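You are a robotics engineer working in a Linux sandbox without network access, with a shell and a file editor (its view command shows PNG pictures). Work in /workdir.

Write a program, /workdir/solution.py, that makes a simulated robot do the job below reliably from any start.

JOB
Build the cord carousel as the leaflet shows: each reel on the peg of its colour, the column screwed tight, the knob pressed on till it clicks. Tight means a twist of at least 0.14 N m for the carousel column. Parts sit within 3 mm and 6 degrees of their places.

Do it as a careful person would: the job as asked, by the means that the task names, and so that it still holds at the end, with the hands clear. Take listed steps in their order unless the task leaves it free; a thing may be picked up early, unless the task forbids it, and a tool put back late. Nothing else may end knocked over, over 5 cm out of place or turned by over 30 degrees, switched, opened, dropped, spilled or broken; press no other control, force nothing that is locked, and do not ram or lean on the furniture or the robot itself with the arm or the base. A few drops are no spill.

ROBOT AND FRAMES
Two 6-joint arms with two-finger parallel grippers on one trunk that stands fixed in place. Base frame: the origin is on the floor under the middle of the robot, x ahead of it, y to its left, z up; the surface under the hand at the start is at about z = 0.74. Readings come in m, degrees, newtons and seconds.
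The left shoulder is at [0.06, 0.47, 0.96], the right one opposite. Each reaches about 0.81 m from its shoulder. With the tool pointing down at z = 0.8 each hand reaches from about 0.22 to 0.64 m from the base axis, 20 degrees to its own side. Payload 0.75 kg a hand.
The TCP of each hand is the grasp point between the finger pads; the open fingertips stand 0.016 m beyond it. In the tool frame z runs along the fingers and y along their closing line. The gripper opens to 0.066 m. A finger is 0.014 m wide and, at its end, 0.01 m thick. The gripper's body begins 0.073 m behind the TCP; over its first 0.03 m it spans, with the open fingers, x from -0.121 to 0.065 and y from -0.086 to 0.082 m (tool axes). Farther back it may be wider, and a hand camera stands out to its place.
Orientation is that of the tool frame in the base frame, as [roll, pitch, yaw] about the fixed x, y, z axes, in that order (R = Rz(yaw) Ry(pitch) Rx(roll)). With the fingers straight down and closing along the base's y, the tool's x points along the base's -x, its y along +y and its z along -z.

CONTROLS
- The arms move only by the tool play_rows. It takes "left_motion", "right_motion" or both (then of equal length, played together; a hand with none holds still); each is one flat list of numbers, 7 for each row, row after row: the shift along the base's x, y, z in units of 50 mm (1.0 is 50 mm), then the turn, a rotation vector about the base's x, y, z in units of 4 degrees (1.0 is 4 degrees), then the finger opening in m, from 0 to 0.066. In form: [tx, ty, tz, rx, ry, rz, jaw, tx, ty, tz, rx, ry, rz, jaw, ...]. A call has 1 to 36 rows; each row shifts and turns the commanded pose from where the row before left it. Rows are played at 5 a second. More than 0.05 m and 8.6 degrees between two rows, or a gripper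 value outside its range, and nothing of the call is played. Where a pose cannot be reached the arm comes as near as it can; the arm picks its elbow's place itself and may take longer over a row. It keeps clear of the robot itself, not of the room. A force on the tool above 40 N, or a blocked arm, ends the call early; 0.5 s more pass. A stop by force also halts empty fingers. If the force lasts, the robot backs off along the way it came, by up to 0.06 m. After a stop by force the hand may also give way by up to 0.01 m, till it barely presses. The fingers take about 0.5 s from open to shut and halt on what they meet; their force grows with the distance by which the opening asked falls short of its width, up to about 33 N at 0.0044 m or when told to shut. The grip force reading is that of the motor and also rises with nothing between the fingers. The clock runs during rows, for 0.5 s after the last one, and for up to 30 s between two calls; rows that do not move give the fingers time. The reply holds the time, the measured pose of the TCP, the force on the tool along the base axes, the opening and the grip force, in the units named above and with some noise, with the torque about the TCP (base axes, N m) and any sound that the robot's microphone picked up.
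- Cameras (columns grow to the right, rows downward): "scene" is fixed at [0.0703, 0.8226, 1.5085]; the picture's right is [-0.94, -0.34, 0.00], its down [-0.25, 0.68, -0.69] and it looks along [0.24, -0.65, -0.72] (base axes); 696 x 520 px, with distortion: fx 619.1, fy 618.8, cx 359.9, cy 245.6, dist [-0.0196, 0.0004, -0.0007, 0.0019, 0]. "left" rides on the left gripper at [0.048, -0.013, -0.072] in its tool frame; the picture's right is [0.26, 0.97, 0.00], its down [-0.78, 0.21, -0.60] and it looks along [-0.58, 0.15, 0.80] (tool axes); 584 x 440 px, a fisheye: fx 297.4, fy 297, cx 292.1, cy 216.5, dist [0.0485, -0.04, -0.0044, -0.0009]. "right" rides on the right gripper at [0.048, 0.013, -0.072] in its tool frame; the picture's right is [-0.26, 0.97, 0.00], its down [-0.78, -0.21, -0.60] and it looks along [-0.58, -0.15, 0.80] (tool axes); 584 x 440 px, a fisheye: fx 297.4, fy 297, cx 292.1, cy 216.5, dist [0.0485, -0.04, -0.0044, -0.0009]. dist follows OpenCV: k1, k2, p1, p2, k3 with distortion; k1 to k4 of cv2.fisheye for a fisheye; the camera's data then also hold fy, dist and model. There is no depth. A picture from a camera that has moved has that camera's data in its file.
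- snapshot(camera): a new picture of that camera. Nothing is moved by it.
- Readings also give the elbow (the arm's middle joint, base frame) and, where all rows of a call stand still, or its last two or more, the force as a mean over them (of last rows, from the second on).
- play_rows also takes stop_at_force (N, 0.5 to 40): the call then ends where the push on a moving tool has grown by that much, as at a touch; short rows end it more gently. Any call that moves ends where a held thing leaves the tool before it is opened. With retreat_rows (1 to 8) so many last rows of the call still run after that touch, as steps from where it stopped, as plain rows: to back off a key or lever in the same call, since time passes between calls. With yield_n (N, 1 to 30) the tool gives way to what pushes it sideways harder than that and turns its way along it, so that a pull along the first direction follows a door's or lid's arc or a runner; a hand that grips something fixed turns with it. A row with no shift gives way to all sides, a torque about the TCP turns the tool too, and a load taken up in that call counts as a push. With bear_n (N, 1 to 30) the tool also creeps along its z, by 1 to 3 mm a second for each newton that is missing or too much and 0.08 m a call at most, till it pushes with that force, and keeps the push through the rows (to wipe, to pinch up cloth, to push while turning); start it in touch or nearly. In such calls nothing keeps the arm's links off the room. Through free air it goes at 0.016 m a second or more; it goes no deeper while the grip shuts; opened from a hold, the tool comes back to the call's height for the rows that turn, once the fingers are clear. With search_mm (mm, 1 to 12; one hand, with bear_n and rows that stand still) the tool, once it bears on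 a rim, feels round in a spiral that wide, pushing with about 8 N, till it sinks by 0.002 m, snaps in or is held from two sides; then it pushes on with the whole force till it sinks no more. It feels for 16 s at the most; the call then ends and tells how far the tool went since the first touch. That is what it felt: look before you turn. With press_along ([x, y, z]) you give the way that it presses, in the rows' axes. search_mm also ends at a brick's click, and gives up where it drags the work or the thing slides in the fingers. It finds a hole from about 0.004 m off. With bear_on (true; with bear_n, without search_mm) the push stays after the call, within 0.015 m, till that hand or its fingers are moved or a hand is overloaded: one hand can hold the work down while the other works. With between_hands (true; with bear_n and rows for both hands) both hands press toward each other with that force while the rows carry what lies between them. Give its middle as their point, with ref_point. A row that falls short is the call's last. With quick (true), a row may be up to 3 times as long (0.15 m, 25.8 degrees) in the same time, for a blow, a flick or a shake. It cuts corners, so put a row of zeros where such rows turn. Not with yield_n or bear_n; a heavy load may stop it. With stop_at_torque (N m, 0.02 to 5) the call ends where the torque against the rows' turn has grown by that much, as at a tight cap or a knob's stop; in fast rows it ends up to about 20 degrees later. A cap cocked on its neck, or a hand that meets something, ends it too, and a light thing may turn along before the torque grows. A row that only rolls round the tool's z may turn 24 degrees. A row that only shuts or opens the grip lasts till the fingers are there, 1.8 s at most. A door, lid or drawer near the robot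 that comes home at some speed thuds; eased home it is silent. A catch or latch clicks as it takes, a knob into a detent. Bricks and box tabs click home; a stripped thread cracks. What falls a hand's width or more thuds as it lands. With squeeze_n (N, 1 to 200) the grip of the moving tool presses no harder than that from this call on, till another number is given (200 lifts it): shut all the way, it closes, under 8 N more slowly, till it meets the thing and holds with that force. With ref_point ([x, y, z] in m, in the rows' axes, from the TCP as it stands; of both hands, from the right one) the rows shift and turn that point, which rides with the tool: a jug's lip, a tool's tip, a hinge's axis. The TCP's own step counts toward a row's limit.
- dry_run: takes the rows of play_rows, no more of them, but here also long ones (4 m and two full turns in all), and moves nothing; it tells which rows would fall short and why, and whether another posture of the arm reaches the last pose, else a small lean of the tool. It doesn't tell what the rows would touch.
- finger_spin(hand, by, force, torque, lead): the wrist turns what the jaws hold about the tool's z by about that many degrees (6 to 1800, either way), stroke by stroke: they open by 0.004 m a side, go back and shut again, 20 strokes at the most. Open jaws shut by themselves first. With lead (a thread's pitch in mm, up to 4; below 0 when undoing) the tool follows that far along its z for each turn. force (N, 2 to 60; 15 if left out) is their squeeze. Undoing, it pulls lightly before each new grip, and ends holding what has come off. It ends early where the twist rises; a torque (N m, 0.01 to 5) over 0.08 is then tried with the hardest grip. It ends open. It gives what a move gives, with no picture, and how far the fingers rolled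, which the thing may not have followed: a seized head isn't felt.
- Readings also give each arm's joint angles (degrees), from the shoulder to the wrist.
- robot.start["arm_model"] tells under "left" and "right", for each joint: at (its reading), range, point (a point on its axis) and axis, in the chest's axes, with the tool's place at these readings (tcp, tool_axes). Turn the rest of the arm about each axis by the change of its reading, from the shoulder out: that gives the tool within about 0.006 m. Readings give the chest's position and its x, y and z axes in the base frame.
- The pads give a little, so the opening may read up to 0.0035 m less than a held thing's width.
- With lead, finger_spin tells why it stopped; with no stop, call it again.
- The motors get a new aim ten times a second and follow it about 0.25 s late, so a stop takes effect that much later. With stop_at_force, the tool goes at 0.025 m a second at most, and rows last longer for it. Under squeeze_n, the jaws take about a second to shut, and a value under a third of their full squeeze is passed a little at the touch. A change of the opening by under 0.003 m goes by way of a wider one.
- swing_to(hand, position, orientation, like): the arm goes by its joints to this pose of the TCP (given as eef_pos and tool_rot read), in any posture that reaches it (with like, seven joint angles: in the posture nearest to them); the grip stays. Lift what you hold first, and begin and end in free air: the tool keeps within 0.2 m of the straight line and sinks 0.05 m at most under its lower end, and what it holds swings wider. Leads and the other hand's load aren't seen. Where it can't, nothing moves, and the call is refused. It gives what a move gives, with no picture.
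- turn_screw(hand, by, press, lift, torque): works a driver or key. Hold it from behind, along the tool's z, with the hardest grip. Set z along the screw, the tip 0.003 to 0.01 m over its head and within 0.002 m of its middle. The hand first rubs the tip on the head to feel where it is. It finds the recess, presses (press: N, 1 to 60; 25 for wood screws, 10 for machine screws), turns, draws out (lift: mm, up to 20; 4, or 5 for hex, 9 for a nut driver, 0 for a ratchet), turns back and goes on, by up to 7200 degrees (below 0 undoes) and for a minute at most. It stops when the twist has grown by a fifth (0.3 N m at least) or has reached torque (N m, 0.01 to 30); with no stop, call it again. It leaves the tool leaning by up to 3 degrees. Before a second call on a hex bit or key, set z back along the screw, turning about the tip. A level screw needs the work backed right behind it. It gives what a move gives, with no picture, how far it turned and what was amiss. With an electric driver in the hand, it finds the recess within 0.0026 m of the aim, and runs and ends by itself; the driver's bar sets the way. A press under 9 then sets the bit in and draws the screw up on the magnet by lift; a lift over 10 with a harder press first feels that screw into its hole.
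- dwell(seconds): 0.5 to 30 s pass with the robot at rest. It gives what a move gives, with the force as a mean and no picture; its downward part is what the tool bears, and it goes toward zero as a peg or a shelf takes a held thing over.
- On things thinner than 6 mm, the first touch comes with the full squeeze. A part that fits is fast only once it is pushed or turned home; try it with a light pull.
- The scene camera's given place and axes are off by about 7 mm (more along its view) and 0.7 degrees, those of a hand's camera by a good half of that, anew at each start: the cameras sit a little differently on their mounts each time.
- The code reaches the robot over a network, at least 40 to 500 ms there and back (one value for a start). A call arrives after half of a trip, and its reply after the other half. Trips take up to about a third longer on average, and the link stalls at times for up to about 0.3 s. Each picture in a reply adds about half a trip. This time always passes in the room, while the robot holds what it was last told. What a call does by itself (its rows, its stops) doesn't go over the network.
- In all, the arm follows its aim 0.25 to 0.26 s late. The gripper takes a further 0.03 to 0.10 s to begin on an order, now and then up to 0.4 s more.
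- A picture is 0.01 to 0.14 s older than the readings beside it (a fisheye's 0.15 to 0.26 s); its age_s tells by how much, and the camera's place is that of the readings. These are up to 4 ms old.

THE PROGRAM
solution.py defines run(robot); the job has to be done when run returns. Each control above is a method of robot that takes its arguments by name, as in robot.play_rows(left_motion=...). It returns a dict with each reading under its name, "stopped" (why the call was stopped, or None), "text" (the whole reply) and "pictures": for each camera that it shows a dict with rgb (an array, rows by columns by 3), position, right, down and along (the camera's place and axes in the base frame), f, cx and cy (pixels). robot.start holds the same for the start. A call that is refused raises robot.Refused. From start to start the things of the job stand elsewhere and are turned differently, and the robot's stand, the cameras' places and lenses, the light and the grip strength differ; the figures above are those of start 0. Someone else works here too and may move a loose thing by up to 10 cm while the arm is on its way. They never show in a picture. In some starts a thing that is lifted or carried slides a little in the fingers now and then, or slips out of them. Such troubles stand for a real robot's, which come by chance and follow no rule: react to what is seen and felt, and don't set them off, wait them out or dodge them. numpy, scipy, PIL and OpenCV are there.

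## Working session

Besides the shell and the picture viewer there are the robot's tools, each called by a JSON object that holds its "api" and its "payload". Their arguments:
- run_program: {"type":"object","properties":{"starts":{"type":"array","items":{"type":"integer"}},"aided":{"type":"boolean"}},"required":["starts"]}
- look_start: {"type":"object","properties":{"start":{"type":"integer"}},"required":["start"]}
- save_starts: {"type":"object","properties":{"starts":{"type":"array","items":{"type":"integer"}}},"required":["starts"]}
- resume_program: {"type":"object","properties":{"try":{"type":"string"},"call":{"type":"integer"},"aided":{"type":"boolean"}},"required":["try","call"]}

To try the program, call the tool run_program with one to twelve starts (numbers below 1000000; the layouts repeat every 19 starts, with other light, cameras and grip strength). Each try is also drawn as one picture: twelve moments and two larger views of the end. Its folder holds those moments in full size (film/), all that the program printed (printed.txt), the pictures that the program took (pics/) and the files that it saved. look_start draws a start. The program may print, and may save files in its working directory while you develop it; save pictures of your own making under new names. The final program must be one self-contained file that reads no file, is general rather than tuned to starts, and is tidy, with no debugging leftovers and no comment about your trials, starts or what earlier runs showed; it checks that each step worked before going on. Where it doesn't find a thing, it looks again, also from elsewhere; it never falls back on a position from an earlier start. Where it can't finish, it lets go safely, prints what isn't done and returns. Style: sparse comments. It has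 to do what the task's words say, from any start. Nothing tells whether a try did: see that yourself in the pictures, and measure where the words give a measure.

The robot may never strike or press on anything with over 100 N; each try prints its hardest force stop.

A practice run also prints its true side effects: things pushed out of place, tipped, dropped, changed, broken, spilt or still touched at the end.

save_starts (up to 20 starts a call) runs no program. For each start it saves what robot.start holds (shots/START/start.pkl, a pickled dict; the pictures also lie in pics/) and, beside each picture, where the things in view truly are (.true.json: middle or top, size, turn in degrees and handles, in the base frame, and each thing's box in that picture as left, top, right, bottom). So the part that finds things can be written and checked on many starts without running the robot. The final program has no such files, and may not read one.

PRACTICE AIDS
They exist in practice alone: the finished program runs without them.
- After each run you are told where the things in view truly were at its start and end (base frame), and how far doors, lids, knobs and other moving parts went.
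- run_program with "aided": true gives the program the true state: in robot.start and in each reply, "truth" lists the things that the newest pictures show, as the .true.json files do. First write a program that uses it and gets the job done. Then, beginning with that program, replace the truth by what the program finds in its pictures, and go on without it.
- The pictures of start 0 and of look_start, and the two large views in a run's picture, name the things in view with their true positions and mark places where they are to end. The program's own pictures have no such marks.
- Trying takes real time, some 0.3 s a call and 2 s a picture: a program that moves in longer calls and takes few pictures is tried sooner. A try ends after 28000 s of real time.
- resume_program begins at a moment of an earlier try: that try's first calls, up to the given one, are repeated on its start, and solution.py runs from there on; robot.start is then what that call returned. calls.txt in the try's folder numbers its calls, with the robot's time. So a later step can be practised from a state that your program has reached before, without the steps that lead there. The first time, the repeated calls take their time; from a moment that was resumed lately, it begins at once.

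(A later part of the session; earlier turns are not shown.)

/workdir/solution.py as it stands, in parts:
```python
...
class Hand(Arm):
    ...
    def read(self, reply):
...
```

```bash
cd /workdir; sed -n 860,1290p solution.py
```

```text
            part.R = R @ rz(max(angles, key=lambda angle: merit(angle, colours)))


def read_scene(views, hands):
    """Calibrates both arms and finds every part."""
    rough_calibration(views, hands)
    table = np.array([(x, y, TABLE) for x in np.arange(0.3, 0.6, 0.02) for y in np.arange(-0.3, 0.5, 0.02)])
    parts = []
    for kinds in (["reel"], ["foot", "small", "large"], ["ring", "column", "knob"]):
        for hand in hands:
            hand.table_colour = np.median(np.vstack([v.at(v.image, v.project(table[v.sees(table, parts)]))
                                                     for v in views if v.hand is hand]), 0)
        for kind in kinds:
            count = 10 if kind == "reel" else 1
            best = proposals(views, Part(kind, TABLE * UP), parts, count + 3)[:count]
            found = [part for merit, part in best if merit > 0.3]
            if len(found) < count:
                raise Trouble(f"no {kind} found" if count == 1 else "a reel is missing")
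            parts += found
        adjust(views, parts, parts, [sliding(part, 10, 5) for part in parts], hands,
               (2.5, 1.5) if "ring" in kinds else (6, 4, 3))
        for view in views:
            view.mask()
    reels = parts[:10]
    tints = [tint(views, "reel", reel.p, reel.R, parts) for reel in reels]
    for reel, seen, colour in zip(reels, tints, name_colours(tints, TIERS["large"] + TIERS["small"])):
        reel.colour = colour
        if seen is None or unlike(seen, colour) > 0.12:
            raise Trouble(f"the {reel} is not to be made out")
    for part in parts:
        if part.kind in TIERS:
            tints = [tint(views, "peg", part.peg(k), part.R, parts) for k in range(5)]
            part.pegs = name_colours(tints, TIERS[part.kind])
    return parts

PARK = {"left": (0.22, 0.65, 1.0), "right": (0.3, -0.5, 1.0)}
# x, y, z of the tool, its heading beyond the arm's own, its tilt
SURVEY = {
    "right": [(0.26, 0.0, 0.99, -40, -10), (0.36, 0.0, 0.95, 40, 20), (0.44, -0.14, 0.97, 40, 35),
              (0.37, -0.11, 0.91, 70, -10), (0.5, -0.21, 0.98, 10, -10), (0.5, -0.12, 0.99, -30, 20),
              (0.42, -0.08, 0.96, -70, 25), (0.42, -0.26, 0.98, -70, -10), (0.31, -0.23, 0.99, -30, -15),
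              (0.18, -0.22, 0.95, 0, -10), (0.41, -0.35, 0.99, -10, -15)],
    "left": [(0.3, 0.19, 0.93, 40, -10), (0.31, 0.03, 0.99, 50, -15), (0.46, 0.05, 0.97, 70, 25),
             (0.39, 0.14, 0.96, -40, 25), (0.45, 0.18, 0.96, -60, 30), (0.46, 0.34, 1.0, 0, -20),
             (0.49, 0.44, 0.99, 30, -20), (0.44, 0.43, 0.95, 30, 35), (0.46, 0.43, 0.95, -30, 15),
             (0.29, 0.4, 0.99, -20, -10), (0.26, 0.46, 0.99, 10, -20)],
}


# ---------------------------------------------------------------- planning

# Width at the grip, lowest point of the fingers over the part's underside, grip point along the tool's z.
GRIPS = {"ring": (0.036, 0.0015, 0.011), "large": (0.028, 0.0095, 0.011), "small": (0.028, 0.0095, 0.011),
         "reel": (0.049, 0.016, 0.004), "column": (0.012, 0.059, 0.004), "knob": (0.033, 0.014, 0.004)}
WIDE, LOOSE = 0.017, 0.01
TILTS = (0, 8, 16, 23, 30, 36, 42, 47, 52, -10, -20, -34, -42)
# The gripper's rail, the housing on its far side, the camera and the wrist, as balls in the tool frame.
BODY = np.array([(x, y, z, 10) for x in range(-32, 21, 13) for y in range(-77, 78, 14) for z in (-82, -96)]
                + [(x, y, z, 15) for x in range(-108, -40, 15) for y in (-14, 0, 14) for z in (-105, -125)]
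                + [(54, y, -80, 16) for y in (-13, 0, 13)] + [(38, 0, -92, 16)]
                + [(0, 0, z, 42) for z in range(-125, -201, -25)]) / 1000
POSTS = {kind: [(r, z) for r, z in shape if r > 0 and (shape >= (r, z)).all(1).sum() == 1]
         for kind, shape in SHAPE.items()}


def grasp(part, heading, tilt):
    """The tool's pose that holds a part, with heading and tilt as if the part were stood up the shortest way."""
    _, low, deep = GRIPS[part.kind]
    R, B = tool(heading, tilt), swing(UP, part.R[:, 2])
    return part.p + B @ ((low - (0.016 - deep) * R[2, 2] + 0.007 * abs(R[2, 0])) * UP - R @ [0.0015, 0, deep]), B @ R


def backed(kind, p, R, by=0.014):
    """The tool drawn back from a grasp till its fingertips are that far above the part."""
    way = UP - R[:, 2]
    return p + way / way[2] * (SHAPE[kind][:, 1].max() - GRIPS[kind][1] + by), R


def tool_balls(jaw):
    fingers = [(x, side * (jaw / 2 + y), z, 0) for z, x0, x1, y0, y1 in FINGER
               for x in np.linspace(x0, x1, 3) for y in (y0, y1) for side in (-1, 1)]
    return np.vstack([fingers, BODY])


def part_balls(part):
    """A held part as balls in its own frame."""
    a = np.radians(np.arange(0, 360, 10 if part.radius > 0.05 else 45))
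    radii, heights = np.arange(SHAPE[part.kind][:2, 0].max(), 0, -0.02), (0, min(part.height, 0.034))
    return np.vstack([np.c_[r * np.cos(a), r * np.sin(a), 0 * a + z, 0 * a] for r in radii for z in heights])


class Room:
    """What the arms keep clear of: the parts as round posts, and the leaflet that leans back behind them."""

    def __init__(self, parts, wall, floor=TABLE, target=None):
        rows, self.leaning, self.wall = [(0, 0, 0, 1)], [], wall
        for part in parts:
            if part.lean() < 3:
                rows += [(*p[:2], r, p[2] + z) for kind, p in part.pieces() for r, z in POSTS[kind]]
            else:
                low = GRIPS[part.kind][1] if part is target else 0
                posts = [(*((p - part.p) @ part.R)[:2], r, z)
                         for kind, p in part.pieces() for r, z in POSTS[kind] if z > low]
                self.leaning.append((part.p, part.R, np.array(posts)))
        self.posts = np.array([row for row in rows if row[3] > floor])

    def gap(self, hand, p, R, balls):
        def distance(c, posts, bottom):
            out = np.hypot(c[:, :1] - posts[:, 0], c[:, 1:2] - posts[:, 1]) - posts[:, 2]
            over = np.maximum(c[:, 2:] - posts[:, 3], bottom - c[:, 2:])
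            return np.where((out > 0) & (over > 0), np.hypot(out, over), np.maximum(out, over)).min(1, initial=1)

        wrist = p - HAND * R[:, 2]
        forearm = wrist + np.outer([0.15, 0.3], hand.elbow(hand.joints(p, R)) - wrist)
        c, r = np.vstack([p + balls[:, :3] @ R.T, forearm]), np.r_[balls[:, 3], 0.035, 0.035]
        gaps = [distance(c, self.posts[norm(self.posts[:, :2] - p[:2], axis=1) < 0.3], 0), c[:, 2] - TABLE + (r == 0),
                np.maximum((self.wall - c[:, 0]) * 0.89 + (c[:, 2] - TABLE) * 0.45, c[:, 2] - TABLE - 0.28)]
        gaps += [distance((c - origin) @ axes, posts, 0) for origin, axes, posts in self.leaning]
        return (np.min(gaps, 0) - r).min()


def awkwardness(hand, p, R):
    """The cost of the tool's lean and of its heading beyond the arm's own."""
    lean, beyond = np.degrees(np.arccos(np.clip(-R[2, 2], -1, 1))), hand.beyond(p, R)
    return (lean / 20) ** 2 + (beyond / 70) ** 2 if lean < 59 and abs(beyond) < 125 else np.inf


def best_stance(hand, part, poses, room, spare, rise):
    """The cheapest of these poses in which the hand can be on a part and raise it, as (cost, pose), or None."""
    best, balls = (np.inf, None), tool_balls(GRIPS[part.kind][0] + spare)
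    for cost, (q, R) in sorted(((awkwardness(hand, *pose), pose) for pose in poses), key=lambda option: option[0]):
        if cost >= best[0]:
            break
        lift = max(0, TABLE + 0.001 - q[2] - (balls[:, :3] @ R[2])[balls[:, 3] == 0].min())
        q = q + lift * UP
        hover = backed(part.kind, q, R)[0]
        slack = min(hand.slack(at, R) for at in (q, hover, q + rise * UP))
        if lift > 0.005 or slack < 0 or hand.berth(q, R, BODY) < 0:
            continue
        gap = min(room.gap(hand, at, R, balls) for at in (q, (q + hover) / 2, hover, q + rise * UP))
        bend = min(hand.joints(at, R)[2] for at in (q, q + rise * UP))
        cost += 2 * max(0, 1 - slack / 12) ** 2 + 4 * max(0, (52 - bend) / 25) ** 2 + 1000 * max(0, 0.008 - gap)
        if gap > 0.004 and cost < best[0]:
            best = cost, (q, R)
    return best if best[1] else None


def stances(hand, part, parts, wall, spare, rise):
    """The best stance at a part for each tilt of the tool against the part's axis."""
    room = Room(parts, wall, TABLE if part.lean() > 3 else part.p[2] + GRIPS[part.kind][1] - 0.0005, part)
    headings = hand.heading(part.p) + np.arange(-180, 180, 12)
    found = {tilt: best_stance(hand, part, [grasp(part, heading, tilt) for heading in headings], room, spare, rise)
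             for tilt in TILTS}
    return {tilt: stance for tilt, stance in found.items() if stance}


def pairing(takes, puts):
    """The cheapest cost, hand, tilt and two poses that serve both ends of a move, or None."""
    return min(((takes[hand][tilt][0] + cost, hand, tilt, takes[hand][tilt][1], pose)
                for hand in puts for tilt, (cost, pose) in puts[hand].items() if tilt in takes[hand]),
               key=lambda plan: plan[0], default=None)


def least_cost(p, ways):
    """A quick guess at the cost of a move between p and a place that the hands have these stances for."""
    costs = [np.inf]
    for hand in ways:
        needed = np.degrees(np.arcsin(np.clip((norm(p[:2] - hand.shoulder[:2]) - 0.57) / HAND, 0, 1)))
        costs += [cost + (tilt / 20) ** 2 for tilt, (cost, _) in ways[hand].items() if tilt >= needed or needed == 0]
    return min(costs)


def route(hand, goal, room, balls, step):
    """The lowest clear way to a pose: up, round the shoulder (drawn in if need be) and down."""
    start, best = (hand.p, hand.R), (-np.inf, None)
    ends = [room.gap(hand, *pose, balls) for pose in (start, goal)]
    low = (min if hand.held else max)(start[0][2], goal[0][2])
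    slack, berth = min(-2, hand.slack(*start), hand.slack(*goal)) - 1, min(0, hand.berth(*start, BODY)) - 0.003
    for rise, pull in sorted(np.ndindex(20, 5), key=lambda way: way[0] + 2.5 * way[1]):
        tops = []
        for p, R in (start, goal):
            inward = np.clip(norm((p - hand.shoulder)[:2]) - 0.35, 0, 0.04 * pull) * rz(hand.heading(p))[:, 0]
            tops.append((np.r_[p[:2], max(p[2], low + 0.015 * rise)] - inward, R))
        corners, poses, margin = [start, *tops, goal], [], 0
        for k in range(3):
            if k == 1 or norm(corners[k + 1][0] - corners[k][0]) > 1e-4:
                leg = hand.path(corners[k], corners[k + 1], 0.018, k == 1)
                wanted = 0.02 if k == 1 else min(0.02, ends[k // 2] - 0.002)
                if any(hand.slack(*pose) < slack or (k == 1 and hand.berth(*pose, BODY) < berth) for pose in leg):
                    margin = -np.inf
                    break
                wants = [min(wanted, ends[0] - 0.002 + 0.3 * norm(p - start[0]),
                             ends[1] - 0.002 + 0.3 * norm(p - goal[0])) for p, _ in leg]
                margin = min(margin, *(room.gap(hand, *pose, balls) - want for pose, want in zip(leg, wants)))
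                poses += poses[-1:] + hand.path(corners[k], corners[k + 1], step, k == 1)
        if margin >= 0:
            return poses
        best = max(best, (margin, poses), key=lambda way: way[0])
    if best[0] < -0.012:
        raise Setback("there is no clear way for the arm")
    return best[1]


# ---------------------------------------------------------------- the job

STEPS = ([("ring", None), ("large", None)] + [("reel", colour) for colour in TIERS["large"]]
         + [("column", None), ("screw", None), ("small", None)] + [("reel", colour) for colour in TIERS["small"]]
         + [("knob", None)])
# Over the table: where a part's underside meets its shaft, and where it comes to sit.
SEATS = {"ring": (0.0693, 0.022), "large": (0.0693, 0.032), "column": (0.0693, 0.062), "small": (0.1505, 0.113),
         "knob": (0.1505, 0.138)}
SCREWED = 0.057
TWO_ENDED = ("reel", "ring")
# First guesses for a held part: the scale of the search, how far it slid down and how far it tipped.
SLIDES = ((1, 0, 0), (3, 0, 0), (3, 0.009, 0), (3, 0.018, 0), (3, 0, 14), (3, 0, -14), (3, -0.012, 0),
          (3, 0, 28), (3, 0, -28))


def in_hand(hand, part, scale):
    """The spread of a part between the fingers."""
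    x, y, z = hand.R.T
    lever = (part.p - hand.p) * 1000
    shifts = [np.r_[way, 0, 0, 0] for way in (x, 0.4 * y, z)]
    turns = [1.5 * y, 0.5 * np.cross(y, part.R[:, 2])] + [part.R[:, 2]] * (part.kind in TIERS)
    return scale * np.array(shifts + [np.r_[np.radians(np.cross(way, lever)), way] for way in turns]).T


class Job:
    def __init__(self, robot):
        self.robot = robot
        self.hands = [Hand(robot, "left"), Hand(robot, "right")]
        self.parts, self.wall, self.steps = [], 1.0, list(STEPS)
        self.active = self.top = self.ground = None

    def the(self, kind, colour=None):
        return next(part for part in self.parts if (part.kind, part.colour) == (kind, colour))

    def others(self, *parts):
        return [other for other in self.parts if other not in parts and (other.fitted or not other.lost)]

    # ------------------------------------------------------------ moving

    def way(self, hand, goal):
        balls = tool_balls(max(hand.jaw, hand.opening))
        if hand.held:
            load = part_balls(hand.held)
            balls = np.vstack([balls, np.c_[hand.hold[0] + load[:, :3] @ hand.hold[1].T, load[:, 3]]])
        return route(hand, goal, Room(self.others(hand.held), self.wall), balls, 0.03 if hand.held else 0.04)

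    def park(self, hand):
        p = np.array(PARK[hand.side])
        hand.follow(self.way(hand, (p, tool(hand.heading(p), 0))))
        self.active = None

    def travel(self, hand, goal, rest=2):
        """Takes a hand to a pose with the other one parked. An empty hand that finds no way starts from its park."""
        if self.active not in (None, hand):
            self.park(self.active)
        try:
            way = self.way(hand, goal)
        except Setback:
            if hand.held:
                raise
            self.park(hand)
            way = self.way(hand, goal)
        self.active = hand
        hand.follow(way, rest=rest)

    # ------------------------------------------------------------ looking

    def look(self, hand):
        return View(hand, self.robot.snapshot(camera=hand.side)["pictures"][hand.side])

    def survey(self):
        """Looks the table over with both hands, and again from other places if that was not enough."""
        for hand in self.hands:
            hand.resync()
        self.park(self.hands[0])
        for shift in (0, 1, -1):
            views = []
            for hand in self.hands[::-1]:
                self.active = hand
                for *p, beyond, tilt in SURVEY[hand.side]:
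                    p = p + shift * np.array([0.015, 0.025, 0])
                    with suppress(Setback):
                        hand.move(p, tool(hand.heading(p) + beyond + 12 * shift, tilt), arc=True, rest=2)
                    views.append(self.look(hand))
                self.park(hand)
            try:
                self.parts = read_scene(views, self.hands)
                break
            except Trouble:
                if shift == -1:
                    raise
        self.top = self.the("foot")
        self.top.fitted = True
        self.wall = max(part.p[0] + part.radius for part in self.parts) + 0.025
        self.ground = cv2.convexHull(np.float32([(part.p + part.radius * rz(a)[:, 0])[:2]
                                                 for part in self.parts for a in range(0, 360, 20)]))

    def sight(self, view, part, mm, degrees, least=0.3):
        """Fits a part to a picture and tells whether it shows there."""
        was, scene = (part.p, part.R), self.others()
        for again in (False, True):
            seek([view], part, scene, sliding(part, mm, degrees))
            adjust([view], [part], scene, [sliding(part, mm, degrees)])
            R = part.R
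            if part is self.top and not again:
                spin([view], part, scene, 0.06)
            if np.allclose(part.R, R):
                break
        shows = match([view], part, scene)[0] >= least
        if not shows:
            part.p, part.R = was
        self.align()
        return shows

    def align(self):
        for part in self.parts:
            if part.fitted:
                part.p = np.r_[self.top.p[:2], part.p[2]]

    def confirm(self, view, part, mm=2, degrees=3):
        if not self.sight(view, part, mm, degrees):
            part.lost = True
            raise Setback(f"the {part} is not where it should be")

    def review(self, view, near):
        """Checks the loose parts round a place that a picture shows well. Tells whether they are all there."""
        gone = []
        for part in self.others():
            if not part.fitted and norm((part.p - near)[:2]) < 0.15 + part.radius:
                merit, count = match([view], part, self.others())
                if count > 70 and merit < 0.25 and not self.sight(view, part, 3, 4, 0.28):
                    gone.append(part)
        for part in gone:
            part.lost = True
        return not gone

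    def inspect(self, view, hand):
        """Measures how the held part sits in the fingers, where it may have slid down or tipped."""
        part, fits = hand.held, []
        p, R = part.p, part.R
        for scale, slid, tipped in SLIDES:
            if len(fits) > 1 and max(fit[0] for fit in fits) > 0.6:
                break
            T = turn(tipped * hand.R[:, 1])
            part.p, part.R = hand.p + T @ (p - hand.p) - slid * UP, T @ R
            seek([view], part, self.parts, in_hand(hand, part, 1.5 * scale))
            adjust([view], [part], self.parts, [in_hand(hand, part, scale)])
            doubt = 0.02 * scale + 0.04 * bool(slid or tipped)
            fits.append((match([view], part, self.parts)[0] - doubt, part.p, part.R))
        _, part.p, part.R = max(fits, key=lambda fit: fit[0])
        hand.take(part)

    def posts(self, point, count):
        """Hands and clear poses, well apart, from which a camera has a good sight of a point."""
        room, balls, options, chosen = Room(self.others(), self.wall), tool_balls(OPEN), [], []
        for hand, beyond, tilt in product(self.hands, range(-90, 91, 30), (-20, 0, 20, 35)):
            (place, axes), R = hand.lens(), tool(hand.heading(point) + beyond, tilt)
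            eye = point - 0.21 * R @ axes @ [0, -0.3, 1]
            p = eye - R @ place
            p[2] = max(p[2], TABLE + 0.14)
            if hand.slack(p, R) > 3 and hand.berth(p, R, BODY) > 0 and room.gap(hand, p, R, balls) > 0.03:
                options.append((awkwardness(hand, p, R) + 4 * (hand is not self.active), eye, hand, (p, R)))
        for option in sorted(options, key=lambda option: option[0]):
            if all(norm(option[1] - other[1]) > 0.08 for other in chosen):
                chosen.append(option)
        return [option[2:] for option in chosen[:count]]

    def tour(self, posts):
        views = []
        for hand, pose in sorted(posts, key=lambda post: post[0] is not self.active):
            hand.jaw = OPEN
            with suppress(Setback):
                self.travel(hand, pose)
            views.append(self.look(hand))
            if not self.top.lost and match(views[-1:], self.top, self.others())[1] > 250:
                self.sight(views[-1], self.top, 2, 3)
        return views

    def locate(self, part, views):
        """The part as these pictures and, if it does not just stand on the table, some closer ones show it."""
        scene = [other for other in self.others() if not (part.fitted and other.fitted)]
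        found = proposals(views, part.placed([0, 0, part.p[2] if part.fitted else TABLE]), scene, 3)
        if found and found[0][0] > (0.35 if part.fitted else 0.55):
            return found[0][1]
        if part.fitted:
            return None
        cells = np.array([xy for xy in GRID[::3, ::3].reshape(-1, 2)
                          if xy[0] < self.wall + 0.05 and cv2.pointPolygonTest(self.ground, xy, True) > -0.12])
        merit, guess = max(found + hunt(views, part, scene, cells, part.p, 0.08), key=lambda f: f[0])
        if merit < 0.25:
            return None
        views[:] = self.tour(self.posts(guess.middle(), 3)) or views
        merit, guess = hunt(views, part, scene, cells, guess.middle(), 0.012)[0]
        if part.kind in TWO_ENDED and guess.lean() > 90:
            guess.flip()
        on_table = max(beneath(guess.p, scene), guess.p[2] - 0.01) < TABLE + 0.001
        if on_table and guess.lean() < (3 if part.kind in TIERS else 9):
            guess = guess.placed([*guess.middle()[:2], TABLE])
        return guess if merit > 0.38 else None

    def find(self, part):
        """Looks for a lost part round its last known place, and then ever farther off."""
        last = np.r_[part.p[:2], beneath(part.p, self.others())]
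        places = [np.r_[xy, TABLE] for xy in GRID[30::100, ::100].reshape(-1, 2)
                  if cv2.pointPolygonTest(self.ground, xy, True) > -0.06]
        for place in [last] + sorted(places, key=lambda p: norm(p - last)):
            views = self.tour(self.posts(place, 3 if place is last else 2))
            found = views and self.locate(part, views)
            if found:
                part.p, part.R, part.astray, part.lost = found.p, found.R, found.astray, False
                self.align()
                adjust(views, [part], self.others(), [sliding(part, 3, 3)])
                for view in views:
                    self.review(view, part.p)
                return
        raise Trouble(f"the {part} is not to be found")

    # ------------------------------------------------------------ planning

    def seat(self, part):
        """Where a part comes to sit, and how far above that it meets its shaft or peg."""
        if part.kind == "reel":
            return self.top.peg(self.top.pegs.index(part.colour)) + PLATE * UP, SHAPE["peg"][-1, 1] - PLATE
        entry, height = SEATS[part.kind]
        return np.r_[self.top.p[:2], TABLE + height], entry - height

    def threaded(self, part, least=0.002):
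        at, depth = self.seat(part)
```

```bash
cd /workdir; sed -n 1290,1750p solution.py
```

```text
        at, depth = self.seat(part)
        return norm((part.p - at)[:2]) < 0.006 and -0.007 < part.p[2] - at[2] < depth - least

    def seated(self, part):
        return (part.kind != "knob" and self.threaded(part) and part.lean() < 8
                and part.p[2] < self.seat(part)[0][2] + 0.007)

    def ways(self, part, scene, spare=WIDE, rise=0.05):
        return {hand: stances(hand, part, scene, self.wall, spare, rise) for hand in self.hands}

    def spots(self, part, scene):
        """Places on the table for a part, with a cost for crowding and the parts that are in the way."""
        for x, y in GRID[::12, ::12].reshape(-1, 2):
            if cv2.pointPolygonTest(self.ground, (x, y), True) < part.radius - 0.005:
                continue
            p = np.array([x, y, TABLE])
            gaps = [norm((other.middle() - p)[:2]) - part.radius - other.radius - 0.02 * (other.kind == "foot")
                    for other in scene]
            blocking = [other for other, gap in zip(scene, gaps) if gap < 0.012]
            if not any(other.fitted or other.radius >= part.radius / 2 for other in blocking):
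                yield 4 * len(blocking) + sum(max(0, 1 - gap / 0.05) ** 2 for gap in gaps if gap >= 0.012), p, blocking

    def detour(self, part, puts, coming):
        """The best place to set a part down, to be taken on from there when the coming parts are in place too."""
        takes, scene, found = self.ways(part, self.others()), self.others(part) + coming, []
        if not any(takes.values()):
            return None
        guesses = [(cost + least_cost(p, takes) + least_cost(p, puts), cost, p, blocking)
                   for cost, p, blocking in self.spots(part, scene) if part.astray or norm(p - part.p) > 0.015]
        for guess, cost, p, blocking in sorted(guesses, key=lambda g: g[0])[:40]:
            if guess > min((f[0] for f in found), default=1e3) - 0.2 * len(found):
                break
            there = part.placed(p)
            ways = self.ways(there, [other for other in scene if other not in blocking] + [there])
            first, second = pairing(takes, ways), pairing(ways, puts)
            if first and second:
                found.append((cost + first[0] + second[0], there, blocking, first))
        return min(found, key=lambda f: f[0], default=None)

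    def onward(self, part):
        """A rough stand-in for the stances at the carousel, for a part whose turn comes later."""
        there = np.r_[self.top.p[:2], TABLE + 0.1]
        return {hand: {tilt: (min(least_cost(there, {hand: {tilt: ((tilt / 20) ** 2, 0)}}) / 2, 8), 0)
                       for tilt in TILTS} for hand in self.hands}

    def effort(self, part, scene):
        return min((cost for ways in self.ways(part, scene).values() for cost, _ in ways.values()), default=np.inf)

    def set_aside(self, part, coming):
        way = self.detour(part, self.onward(part), coming)
        if way:
            self.relay(part, way)
        else:
            self.unblock(part, coming)

    def unblock(self, part, coming):
        """Moves away a neighbour that keeps the hands from a part."""
        for other in sorted(self.others(part), key=lambda other: norm(other.p - part.p))[:6]:
            if not other.fitted and self.effort(part, self.others(other)) < self.effort(part, self.parts):
                zone = Part("large", part.p)
                zone.fitted = True
                way = self.detour(other, self.onward(other), coming + [zone])
                if way:
                    return self.relay(other, way)
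        raise Trouble(f"there is no way to move the {part}")

    def relay(self, part, way):
        _, there, blocking, (_, hand, tilt, take, put) = way
        if blocking:
            there.fitted = True
            return self.set_aside(blocking[0], [there] + self.coming())
        self.pick(hand, part, take)
        self.set_down(hand, there, put[1])

    def rescue(self, part):
        """One move toward standing a part that is astray on the table again."""
        coming = self.coming()
        way = self.detour(part, self.onward(part), coming)
        if part.kind in TWO_ENDED and part.lean() > 60:
            part.flip()
            other = self.detour(part, self.onward(part), coming)
            if other and (not way or other[0] < way[0]):
                way = other
            else:
                part.flip()
        if way:
            self.relay(part, way)
        elif not self.lay(part):
            self.unblock(part, coming)

    def lay(self, part):
        """Moves a lying part to an open place where it can be stood up. Tells whether there is one."""
        scene, lying = self.others(part), part.R[:, 2]
        grips = [grasp(part, heading, tilt) for heading in range(0, 360, 12) for tilt in (-90, -75, -60, 60, 75, 90)]
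        if part.kind == "reel":
            turns = [tool(bearing(lying) + side, tilt) for side in (-90, 90) for tilt in range(-30, 46, 15)]
            turns = [swing(R[:, 1], lying * np.sign(R[:, 1] @ lying)) @ R for R in turns]
            grips += [(part.middle() - 0.019 * R[:, 2], R) for R in turns]
        now, then = Room(self.others(), self.wall), Room(scene, self.wall)
        takes = [(best_stance(hand, part, grips, now, WIDE, 0.05), hand) for hand in self.hands]
        for (_, take), hand in sorted([option for option in takes if option[0]], key=lambda option: option[0][0]):
            spots = [(cost + 10 * abs(norm((p - hand.shoulder)[:2]) - 0.45) + 2 * norm(p - part.p), p)
                     for cost, p, blocking in self.spots(part, scene) if not blocking]
            for (_, p), beyond in product(sorted(spots, key=lambda spot: spot[0])[:30], (0, 180, 40, -40, 140, -140)):
                axis = rz(hand.heading(p) + beyond)[:, 0]
                Z = rz(bearing(axis) - bearing(lying))
                Z = swing(Z @ lying, axis) @ Z
                there = part.placed(p + part.radius * UP - part.height / 2 * axis, Z @ part.R)
                put = there.p + Z @ (take[0] - part.p), Z @ take[1]
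                if best_stance(hand, there, [put], then, WIDE, 0.05) and self.effort(there, scene) < 7:
                    self.pick(hand, part, take)
                    self.set_down(hand, there, put[1])
                    return True
        return False

    def coming(self):
        """The carousel as it will be when its next tier is full, at two turns."""
        kind = "small" if self.the("large").fitted and len(self.the("large").loaded) == 5 else "large"
        tiers = [Part(kind, np.r_[self.top.p[:2], TABLE + SEATS[kind][1]], rz(a)) for a in (0, 36)]
        for tier in tiers:
            tier.loaded, tier.fitted = set(range(5)), True
        return tiers

    def make_room(self):
        """Moves away what the next tier would cover or shut in. Tells whether there was nothing to do."""
        coming = self.coming()
        for part in self.parts:
            far = norm((part.p - self.top.p)[:2])
            if part.fitted or part.kind == coming[0].kind or far > 0.3:
                continue
            if (far < coming[0].radius + part.radius + 0.003
                    or self.effort(part, self.parts + coming) > self.effort(part, self.parts) + 4):
                self.set_aside(part, coming)
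                return False
        return True

    # ------------------------------------------------------------ handling

    def pick(self, hand, part, pose):
        width, shift, R = GRIPS[part.kind][0], (pose[0] - part.p) @ part.R, part.R.T @ pose[1]

        def stance():
            return part.p + part.R @ shift, part.R @ R

        hand.jaw = min(width + WIDE, OPEN)
        self.travel(hand, backed(part.kind, *pose))
        view = self.look(hand)
        self.confirm(view, part, 2, 2)
        if not self.review(view, part.p):
            raise Setback(f"something near the {part} has been moved")
        hand.move(*stance(), step=0.02, rest=2)
        self.confirm(self.look(hand), part, 1, 1)
        hand.settle(*stance(), np.zeros(3), 0.0015, 2)
        hand.grip(0)
        if not width - 0.008 < hand.opening < width + 0.003:
            part.lost = True
            hand.grip(width + WIDE)
            raise Setback(f"the grip on the {part} failed")
        hand.take(part)
        hand.move(hand.p + (0.035 if part.astray else 0.02) * UP, step=0.015, rest=2)
        self.inspect(self.look(hand), hand)

    def let_go(self, hand, level):
        """Leaves the held part where it is, on a level, and draws back for a look at it."""
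        part, hand.held = hand.held, None
        hand.grip(GRIPS[part.kind][0] + LOOSE)
        part.astray = part.lean() > 45
        if not part.astray:
            part.p, part.R = np.r_[part.p[:2], level], rz(bearing(part.R[:, 0]))
        hand.move(*backed(part.kind, hand.p, hand.R), step=0.015, rest=2)
        return self.look(hand)

    def set_down(self, hand, there, R):
        part = hand.held
        self.travel(hand, hand.carrying(there.p + 0.015 * UP, R, there.R[:, 2]))
        self.inspect(self.look(hand), hand)
        hand.move(*hand.carrying(there.p + 0.006 * UP, R, there.R[:, 2]), step=0.008)
        for z in (0.0015, 0.004, 0.007):
            hand.move(*hand.carrying(there.p - z * UP, R, there.R[:, 2]), step=0.008, free=False, rest=1)
            if part.p[2] - there.p[2] < 0.0015:
                break
        else:
            hand.resync()
        self.confirm(self.let_go(hand, TABLE), part, 1.5, 2)

    def room_at(self, part, at):
        return Room(self.others(part), self.wall, at[2] + GRIPS[part.kind][1] - 0.0005)

    def above(self, hand, R, z, aside=0.0):
        """The pose that has the held part over its shaft or peg, provided that its hold still allows it home."""
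        part = hand.held
        at, depth = self.seat(part)
        for pose in (hand.carrying(at, R), hand.carrying(at + (depth + 0.01) * UP, R)):
            if hand.slack(*pose) < -4 or self.room_at(part, at).gap(hand, *pose, tool_balls(hand.opening)) < 0:
                raise Setback(f"the {part} has shifted too far in the fingers")
        return hand.carrying(at + (depth + z) * UP + aside * R[:, 1], R)

    def aim(self, hand, R):
        """Brings the held part just over its shaft or peg, after a look past it if it is small enough."""
        if hand.held.kind not in TIERS:
            sides = [self.above(hand, R, 0.025, 0.025 * side) for side in (hand.sign, -hand.sign)]
            self.travel(hand, max(sides, key=lambda pose: hand.slack(*pose) > -1 and hand.berth(*pose, BODY) > 0))
            view = self.look(hand)
            self.inspect(view, hand)
            self.confirm(view, self.top)
        self.travel(hand, self.above(hand, R, 0.018), 0)
        hand.move(*self.above(hand, R, 0.008), step=0.008, rest=2)
        self.inspect(self.look(hand), hand)
        hand.settle(*self.above(hand, R, 0.004), hand.hold[0], 0.0007)

    def lower(self, hand, R):
        """Slides the held part home. Where it stalls, rights it and then feels round. Tells whether it got there."""
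        part = hand.held
        at, depth = self.seat(part)

        def sink(z):
            try:
                hand.move(*hand.carrying(at + z * UP, R), step=0.008, free=False, rest=1)
            except Setback:
                if not hand.held:
                    raise
            return part.p[2] - at[2]

        height, floor, stalls = part.p[2] - at[2], -0.002, 0
        for _ in range(16):
            before, z = height, max(height - 0.01, floor)
            height = sink(z)
            floor = -0.005 if z == floor else floor
            if (before - height < 0.002 and height - z > 0.0065) or hand.push() > 22:
                stalls += 1
                if height < 0.0035 or stalls > (self.threaded(part) if part.kind == "reel" else 2):
                    break
                if stalls == 1:
                    self.inspect(self.look(hand), hand)
                else:
                    hand.feel()
                height, floor = part.p[2] - at[2], -0.002
                if height < 0.003:
                    break
            if height < 0.002 or "snap" in hand.heard:
                break
        if part.kind == "knob":
            for z in np.arange(floor, -0.025, -0.003):
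                if "snap" in hand.heard or hand.push() > 27 or sink(z) > 0.006:
                    break
            hand.resync()
            return "snap" in hand.heard
        if abs(height) > 0.002:
            self.inspect(self.look(hand), hand)
        return part.p[2] - at[2] < 0.004

    def insert(self, hand, R):
        """Threads the held part on. One that binds far down its shaft is not pulled off again."""
        part, hand.heard = hand.held, ""
        for _ in range(3):
            self.aim(hand, R)
            if self.lower(hand, R):
                view = self.let_go(hand, self.seat(part)[0][2])
                if part.kind != "knob":
                    self.confirm(view, part, 1.5, 4)
                return
            if self.threaded(part, 0.008):
                break
            at, depth = self.seat(part)
            hand.move(hand.p + (at[2] + depth + 0.012 - part.p[2]) * UP, step=0.01, free=False)
        raise Setback(f"the {part} does not slide home")

    def put_back(self, hand):
        """Sets the held part down on the nearest free place."""
        part, scene = hand.held, self.others(hand.held)
        spots = [(cost + 10 * norm(p - part.p), p) for cost, p, blocking in self.spots(part, scene) if not blocking]
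        for _, p in sorted(spots, key=lambda spot: spot[0]):
            poses = [hand.carrying(p, rz(a) @ hand.R) for a in range(0, 360, 12)]
            stance = best_stance(hand, part.placed(p), poses, self.room_at(part, p), WIDE, 0.05)
            if stance:
                return self.set_down(hand, part.placed(p), stance[1][1])
        raise Trouble(f"there is no room to put the {part} down")

    def mount(self, part):
        """Makes a part one with the carousel."""
        part.fitted, part.astray = True, False
        part.p, part.R = self.seat(part)[0], rz(bearing(part.R[:, 0]))
        if part.kind in TIERS:
            part.axial, self.top.axial, self.top = self.top.axial, [], part
            return
        self.parts.remove(part)
        if part.kind == "reel":
            self.top.loaded.add(self.top.pegs.index(part.colour))
        else:
            self.top.axial.append((part.kind, part.p[2]))

    def fit(self, part):
        """One move toward fitting a part. Tells whether it is on."""
        if self.seated(part):
            return True
        at, depth = self.seat(part)
        puts = self.ways(part.placed(at), self.others(part), LOOSE, depth + 0.02)
        plan = pairing(self.ways(part, self.parts), puts)
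        if not plan or plan[0] > 10:
            way = self.detour(part, puts, [])
            if way and (not plan or way[0] + 4 < plan[0]):
                self.relay(part, way)
                return False
        if not plan:
            self.unblock(part, self.coming())
            return False
        _, hand, _, take, put = plan
        if part.kind in TIERS:
            hand.jaw = OPEN
            self.travel(hand, (put[0] + (depth + 0.02) * UP, put[1]))
            self.confirm(self.look(hand), self.top)
        self.pick(hand, part, take)
        self.insert(hand, put[1])
        return True

    # ------------------------------------------------------------ the column

    def strokes(self, flange):
        """The hand, tilt and range of headings for the longest clear stroke round the column."""
        room, balls, options = Room(self.parts, self.wall, flange[2] - 0.016), tool_balls(0.048), []
        for hand in self.hands:
            for tilt in TILTS[:5]:
                clear = []
                for beyond in range(-140, 141, 10):
                    R = tool(hand.heading(flange) + beyond, tilt)
                    good = (min(hand.slack(flange + z * UP, R) for z in (0, 0.06)) > 0
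                            and room.gap(hand, flange, R, balls) > 0.003)
                    clear = clear + [hand.heading(flange) + beyond] if good else []
                    options.append((min(len(clear), 8) + len(clear) / 100 - tilt / 10, hand, tilt, clear))
        _, hand, tilt, clear = max(options, key=lambda option: option[0])
        if len(clear) < 6:
            raise Trouble("the column is out of reach")
        return hand, tilt, clear[-1], clear[0]

    def screw(self):
        """Runs the column down with a light grip till it resists, then tightens it with the full grip."""
        flange = np.r_[self.top.p[:2], TABLE + SCREWED + 0.053]
        hand, tilt, first, last = self.strokes(flange)

        def heading():
            return (first + last) / 2 + wrap(bearing(hand.R[:, 1]) - 90 - (first + last) / 2)

        def swivel(start, end, **options):
            n = int(abs(end - start) / 7) + 1
            hand.follow([(flange, tool(a, tilt)) for a in np.linspace(start, end, n + 1)[1:]], **options)

        def tighten():
            rest, at, twists = hand.twist(), first, [0.0]
            while at > first - 36 and (len(twists) < 3 or (max(twists[-2:]) > 0.17 and twists[-1] <= 0.4)):
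                step = 1 if twists[-1] > 0.28 else 2
                swivel(at, at - step, free=False)
                at -= step
                twists.append(hand.twist() - rest)
            return min(twists[-2:]) > 0.2 and twists[-1] > 0.28

        def run_down():
            hand.grip(0, squeeze_n=10)
            ends = np.linspace(heading(), last, int((heading() - last) / 48) + 2)
            for start, end in zip(ends, ends[1:]):
                try:
                    swivel(start, end, free=False, stop_at_torque=0.1)
                except Setback:
                    return
                if hand.twist() > 0.17 or norm((hand.p - flange)[:2]) > 0.003:
                    return

        hand.jaw = 0.048
        self.travel(hand, (flange + 0.065 * UP, tool(first, tilt)))
        turned = 0
        while turned < 2600:
            self.confirm(self.look(hand), self.top)
            flange[:2] = self.top.p[:2]
            hand.move(flange, tool(first, tilt), step=0.015)
            hand.settle(flange, tool(first, tilt), np.zeros(3), 0.0007, 2)
            hand.grip(0, squeeze_n=200)
            tight = tighten()
            if not tight:
                run_down()
            hand.grip(0.048, squeeze_n=200)
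            if tight:
                hand.move(flange + 0.06 * UP, step=0.015)
                hand.resync()
                self.top.axial[-1] = "column", TABLE + SCREWED
                return True
            turned += max(first - heading(), 40)
            swivel(heading(), first, rest=2)
        raise Trouble("the column does not get tight")

    # ------------------------------------------------------------ the whole

    def tidy(self, due):
        """One move toward empty hands and every part in its known place. Tells whether there was nothing to do."""
        for hand in self.hands:
            if due and hand.held is due and self.threaded(due):
                due.lost = True
                self.let_go(hand, due.p[2])
            elif hand.held:
                self.put_back(hand)
        while any(part.lost for part in self.parts):
            self.find(max((part for part in self.parts if part.lost), key=lambda part: part.radius))
        strays = [part for part in self.parts if part.astray and not (part is due and self.seated(part))]
        if strays:
            self.rescue(max(strays, key=lambda part: part.middle()[2]))
        return not strays

    def persist(self, step, due=None):
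        """Repeats a step until it reports that it is done."""
        for _ in range(25):
            try:
                if self.tidy(due) and step():
                    return
            except Setback as setback:
                if sum(hand.knocks for hand in self.hands) > 6:
                    raise Trouble(setback) from None
        raise Trouble("too many setbacks")

    def build(self):
        while self.steps:
            kind, colour = self.steps[0]
            if kind in ("large", "column"):
                self.persist(self.make_room)
            if kind == "screw":
                self.persist(self.screw)
            else:
                part = self.the(kind, colour)
                self.persist(lambda: self.fit(part), part)
                self.mount(part)
            self.steps.pop(0)

    def withdraw(self):
        """Sets down what is still held, or lowers it onto what is beneath, and takes the hands clear."""
        for hand in self.hands:
            with suppress(Trouble, Setback, self.robot.Refused):
                if hand.held:
                    self.put_back(hand)
            with suppress(Setback, self.robot.Refused):
                if hand.held:
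                    hand.move(np.r_[hand.p[:2], TABLE + 0.02], step=0.01, free=False, stop_at_force=15)
            with suppress(Trouble, Setback, self.robot.Refused):
                if hand.jaw == 0:
                    hand.held = None
                    hand.grip(hand.opening + LOOSE)
                if hand is self.active:
                    self.park(hand)


def run(robot):
    job = Job(robot)
    try:
        job.survey()
        job.build()
        print("The carousel is built: reels on their pegs, column tight, knob clicked.")
    except (Trouble, Setback, robot.Refused) as trouble:
        left = ("tightening the column" if kind == "screw" else str(Part(kind, UP, colour=colour))
                for kind, colour in job.steps)
        print(f"Stopped because {trouble}. Not done: {', '.join(left)}.")
    finally:
        job.withdraw()
```

```bash
cd /workdir; head -5 src/d_views.py; tail -3 src/c_see.py; cat build.py; python - <<'E'
p='src/d_views.py'
s=open(p).read()
s=s.lstrip('\n')
s='\n\n# ---------------------------------------------------------------- lookouts\n\n'+s
open(p,'w').write(s)
E
python build.py; grep -n -B5 -A4 "lookouts" solution.py; python -m pyflakes solution.py 2>&1 | head; awk 'length>120' solution.py | wc -l; grep -n "note(\|print(\|open(\|pickle\|truth" solution.py
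```

```text
PARK = {"left": (0.22, 0.65, 1.0), "right": (0.3, -0.5, 1.0)}
# x, y, z of the tool, its heading beyond the arm's own, its tilt
SURVEY = {
    "right": [(0.26, 0.0, 0.99, -40, -10), (0.36, 0.0, 0.95, 40, 20), (0.44, -0.14, 0.97, 40, 35),
            tints = [tint(views, "peg", part.peg(k), part.R, parts) for k in range(5)]
            part.pegs = name_colours(tints, TIERS[part.kind])
    return parts
import glob,re
s=''.join(open(f).read() for f in sorted(glob.glob('/workdir/src/*.py')))
s=re.sub(r' *finally:\n *note\(.*\n','',s)
s=re.sub(r'(?m)^ *note\(.*\n','',s)
assert 'note(' not in s
compile(s,'s','exec'); open('/workdir/solution.py','w').write(s); print(s.count('\n'),'lines')
1750 lines
891-            tints = [tint(views, "peg", part.peg(k), part.R, parts) for k in range(5)]
892-            part.pegs = name_colours(tints, TIERS[part.kind])
893-    return parts
894-
895-
896:# ---------------------------------------------------------------- lookouts
897-
898-PARK = {"left": (0.22, 0.65, 1.0), "right": (0.3, -0.5, 1.0)}
899-# x, y, z of the tool, its heading beyond the arm's own, its tilt
900-SURVEY = {
python3.13: No module named pyflakes
0
1744:        print("The carousel is built: reels on their pegs, column tight, knob clicked.")
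1748:        print(f"Stopped because {trouble}. Not done: {', '.join(left)}.")
```

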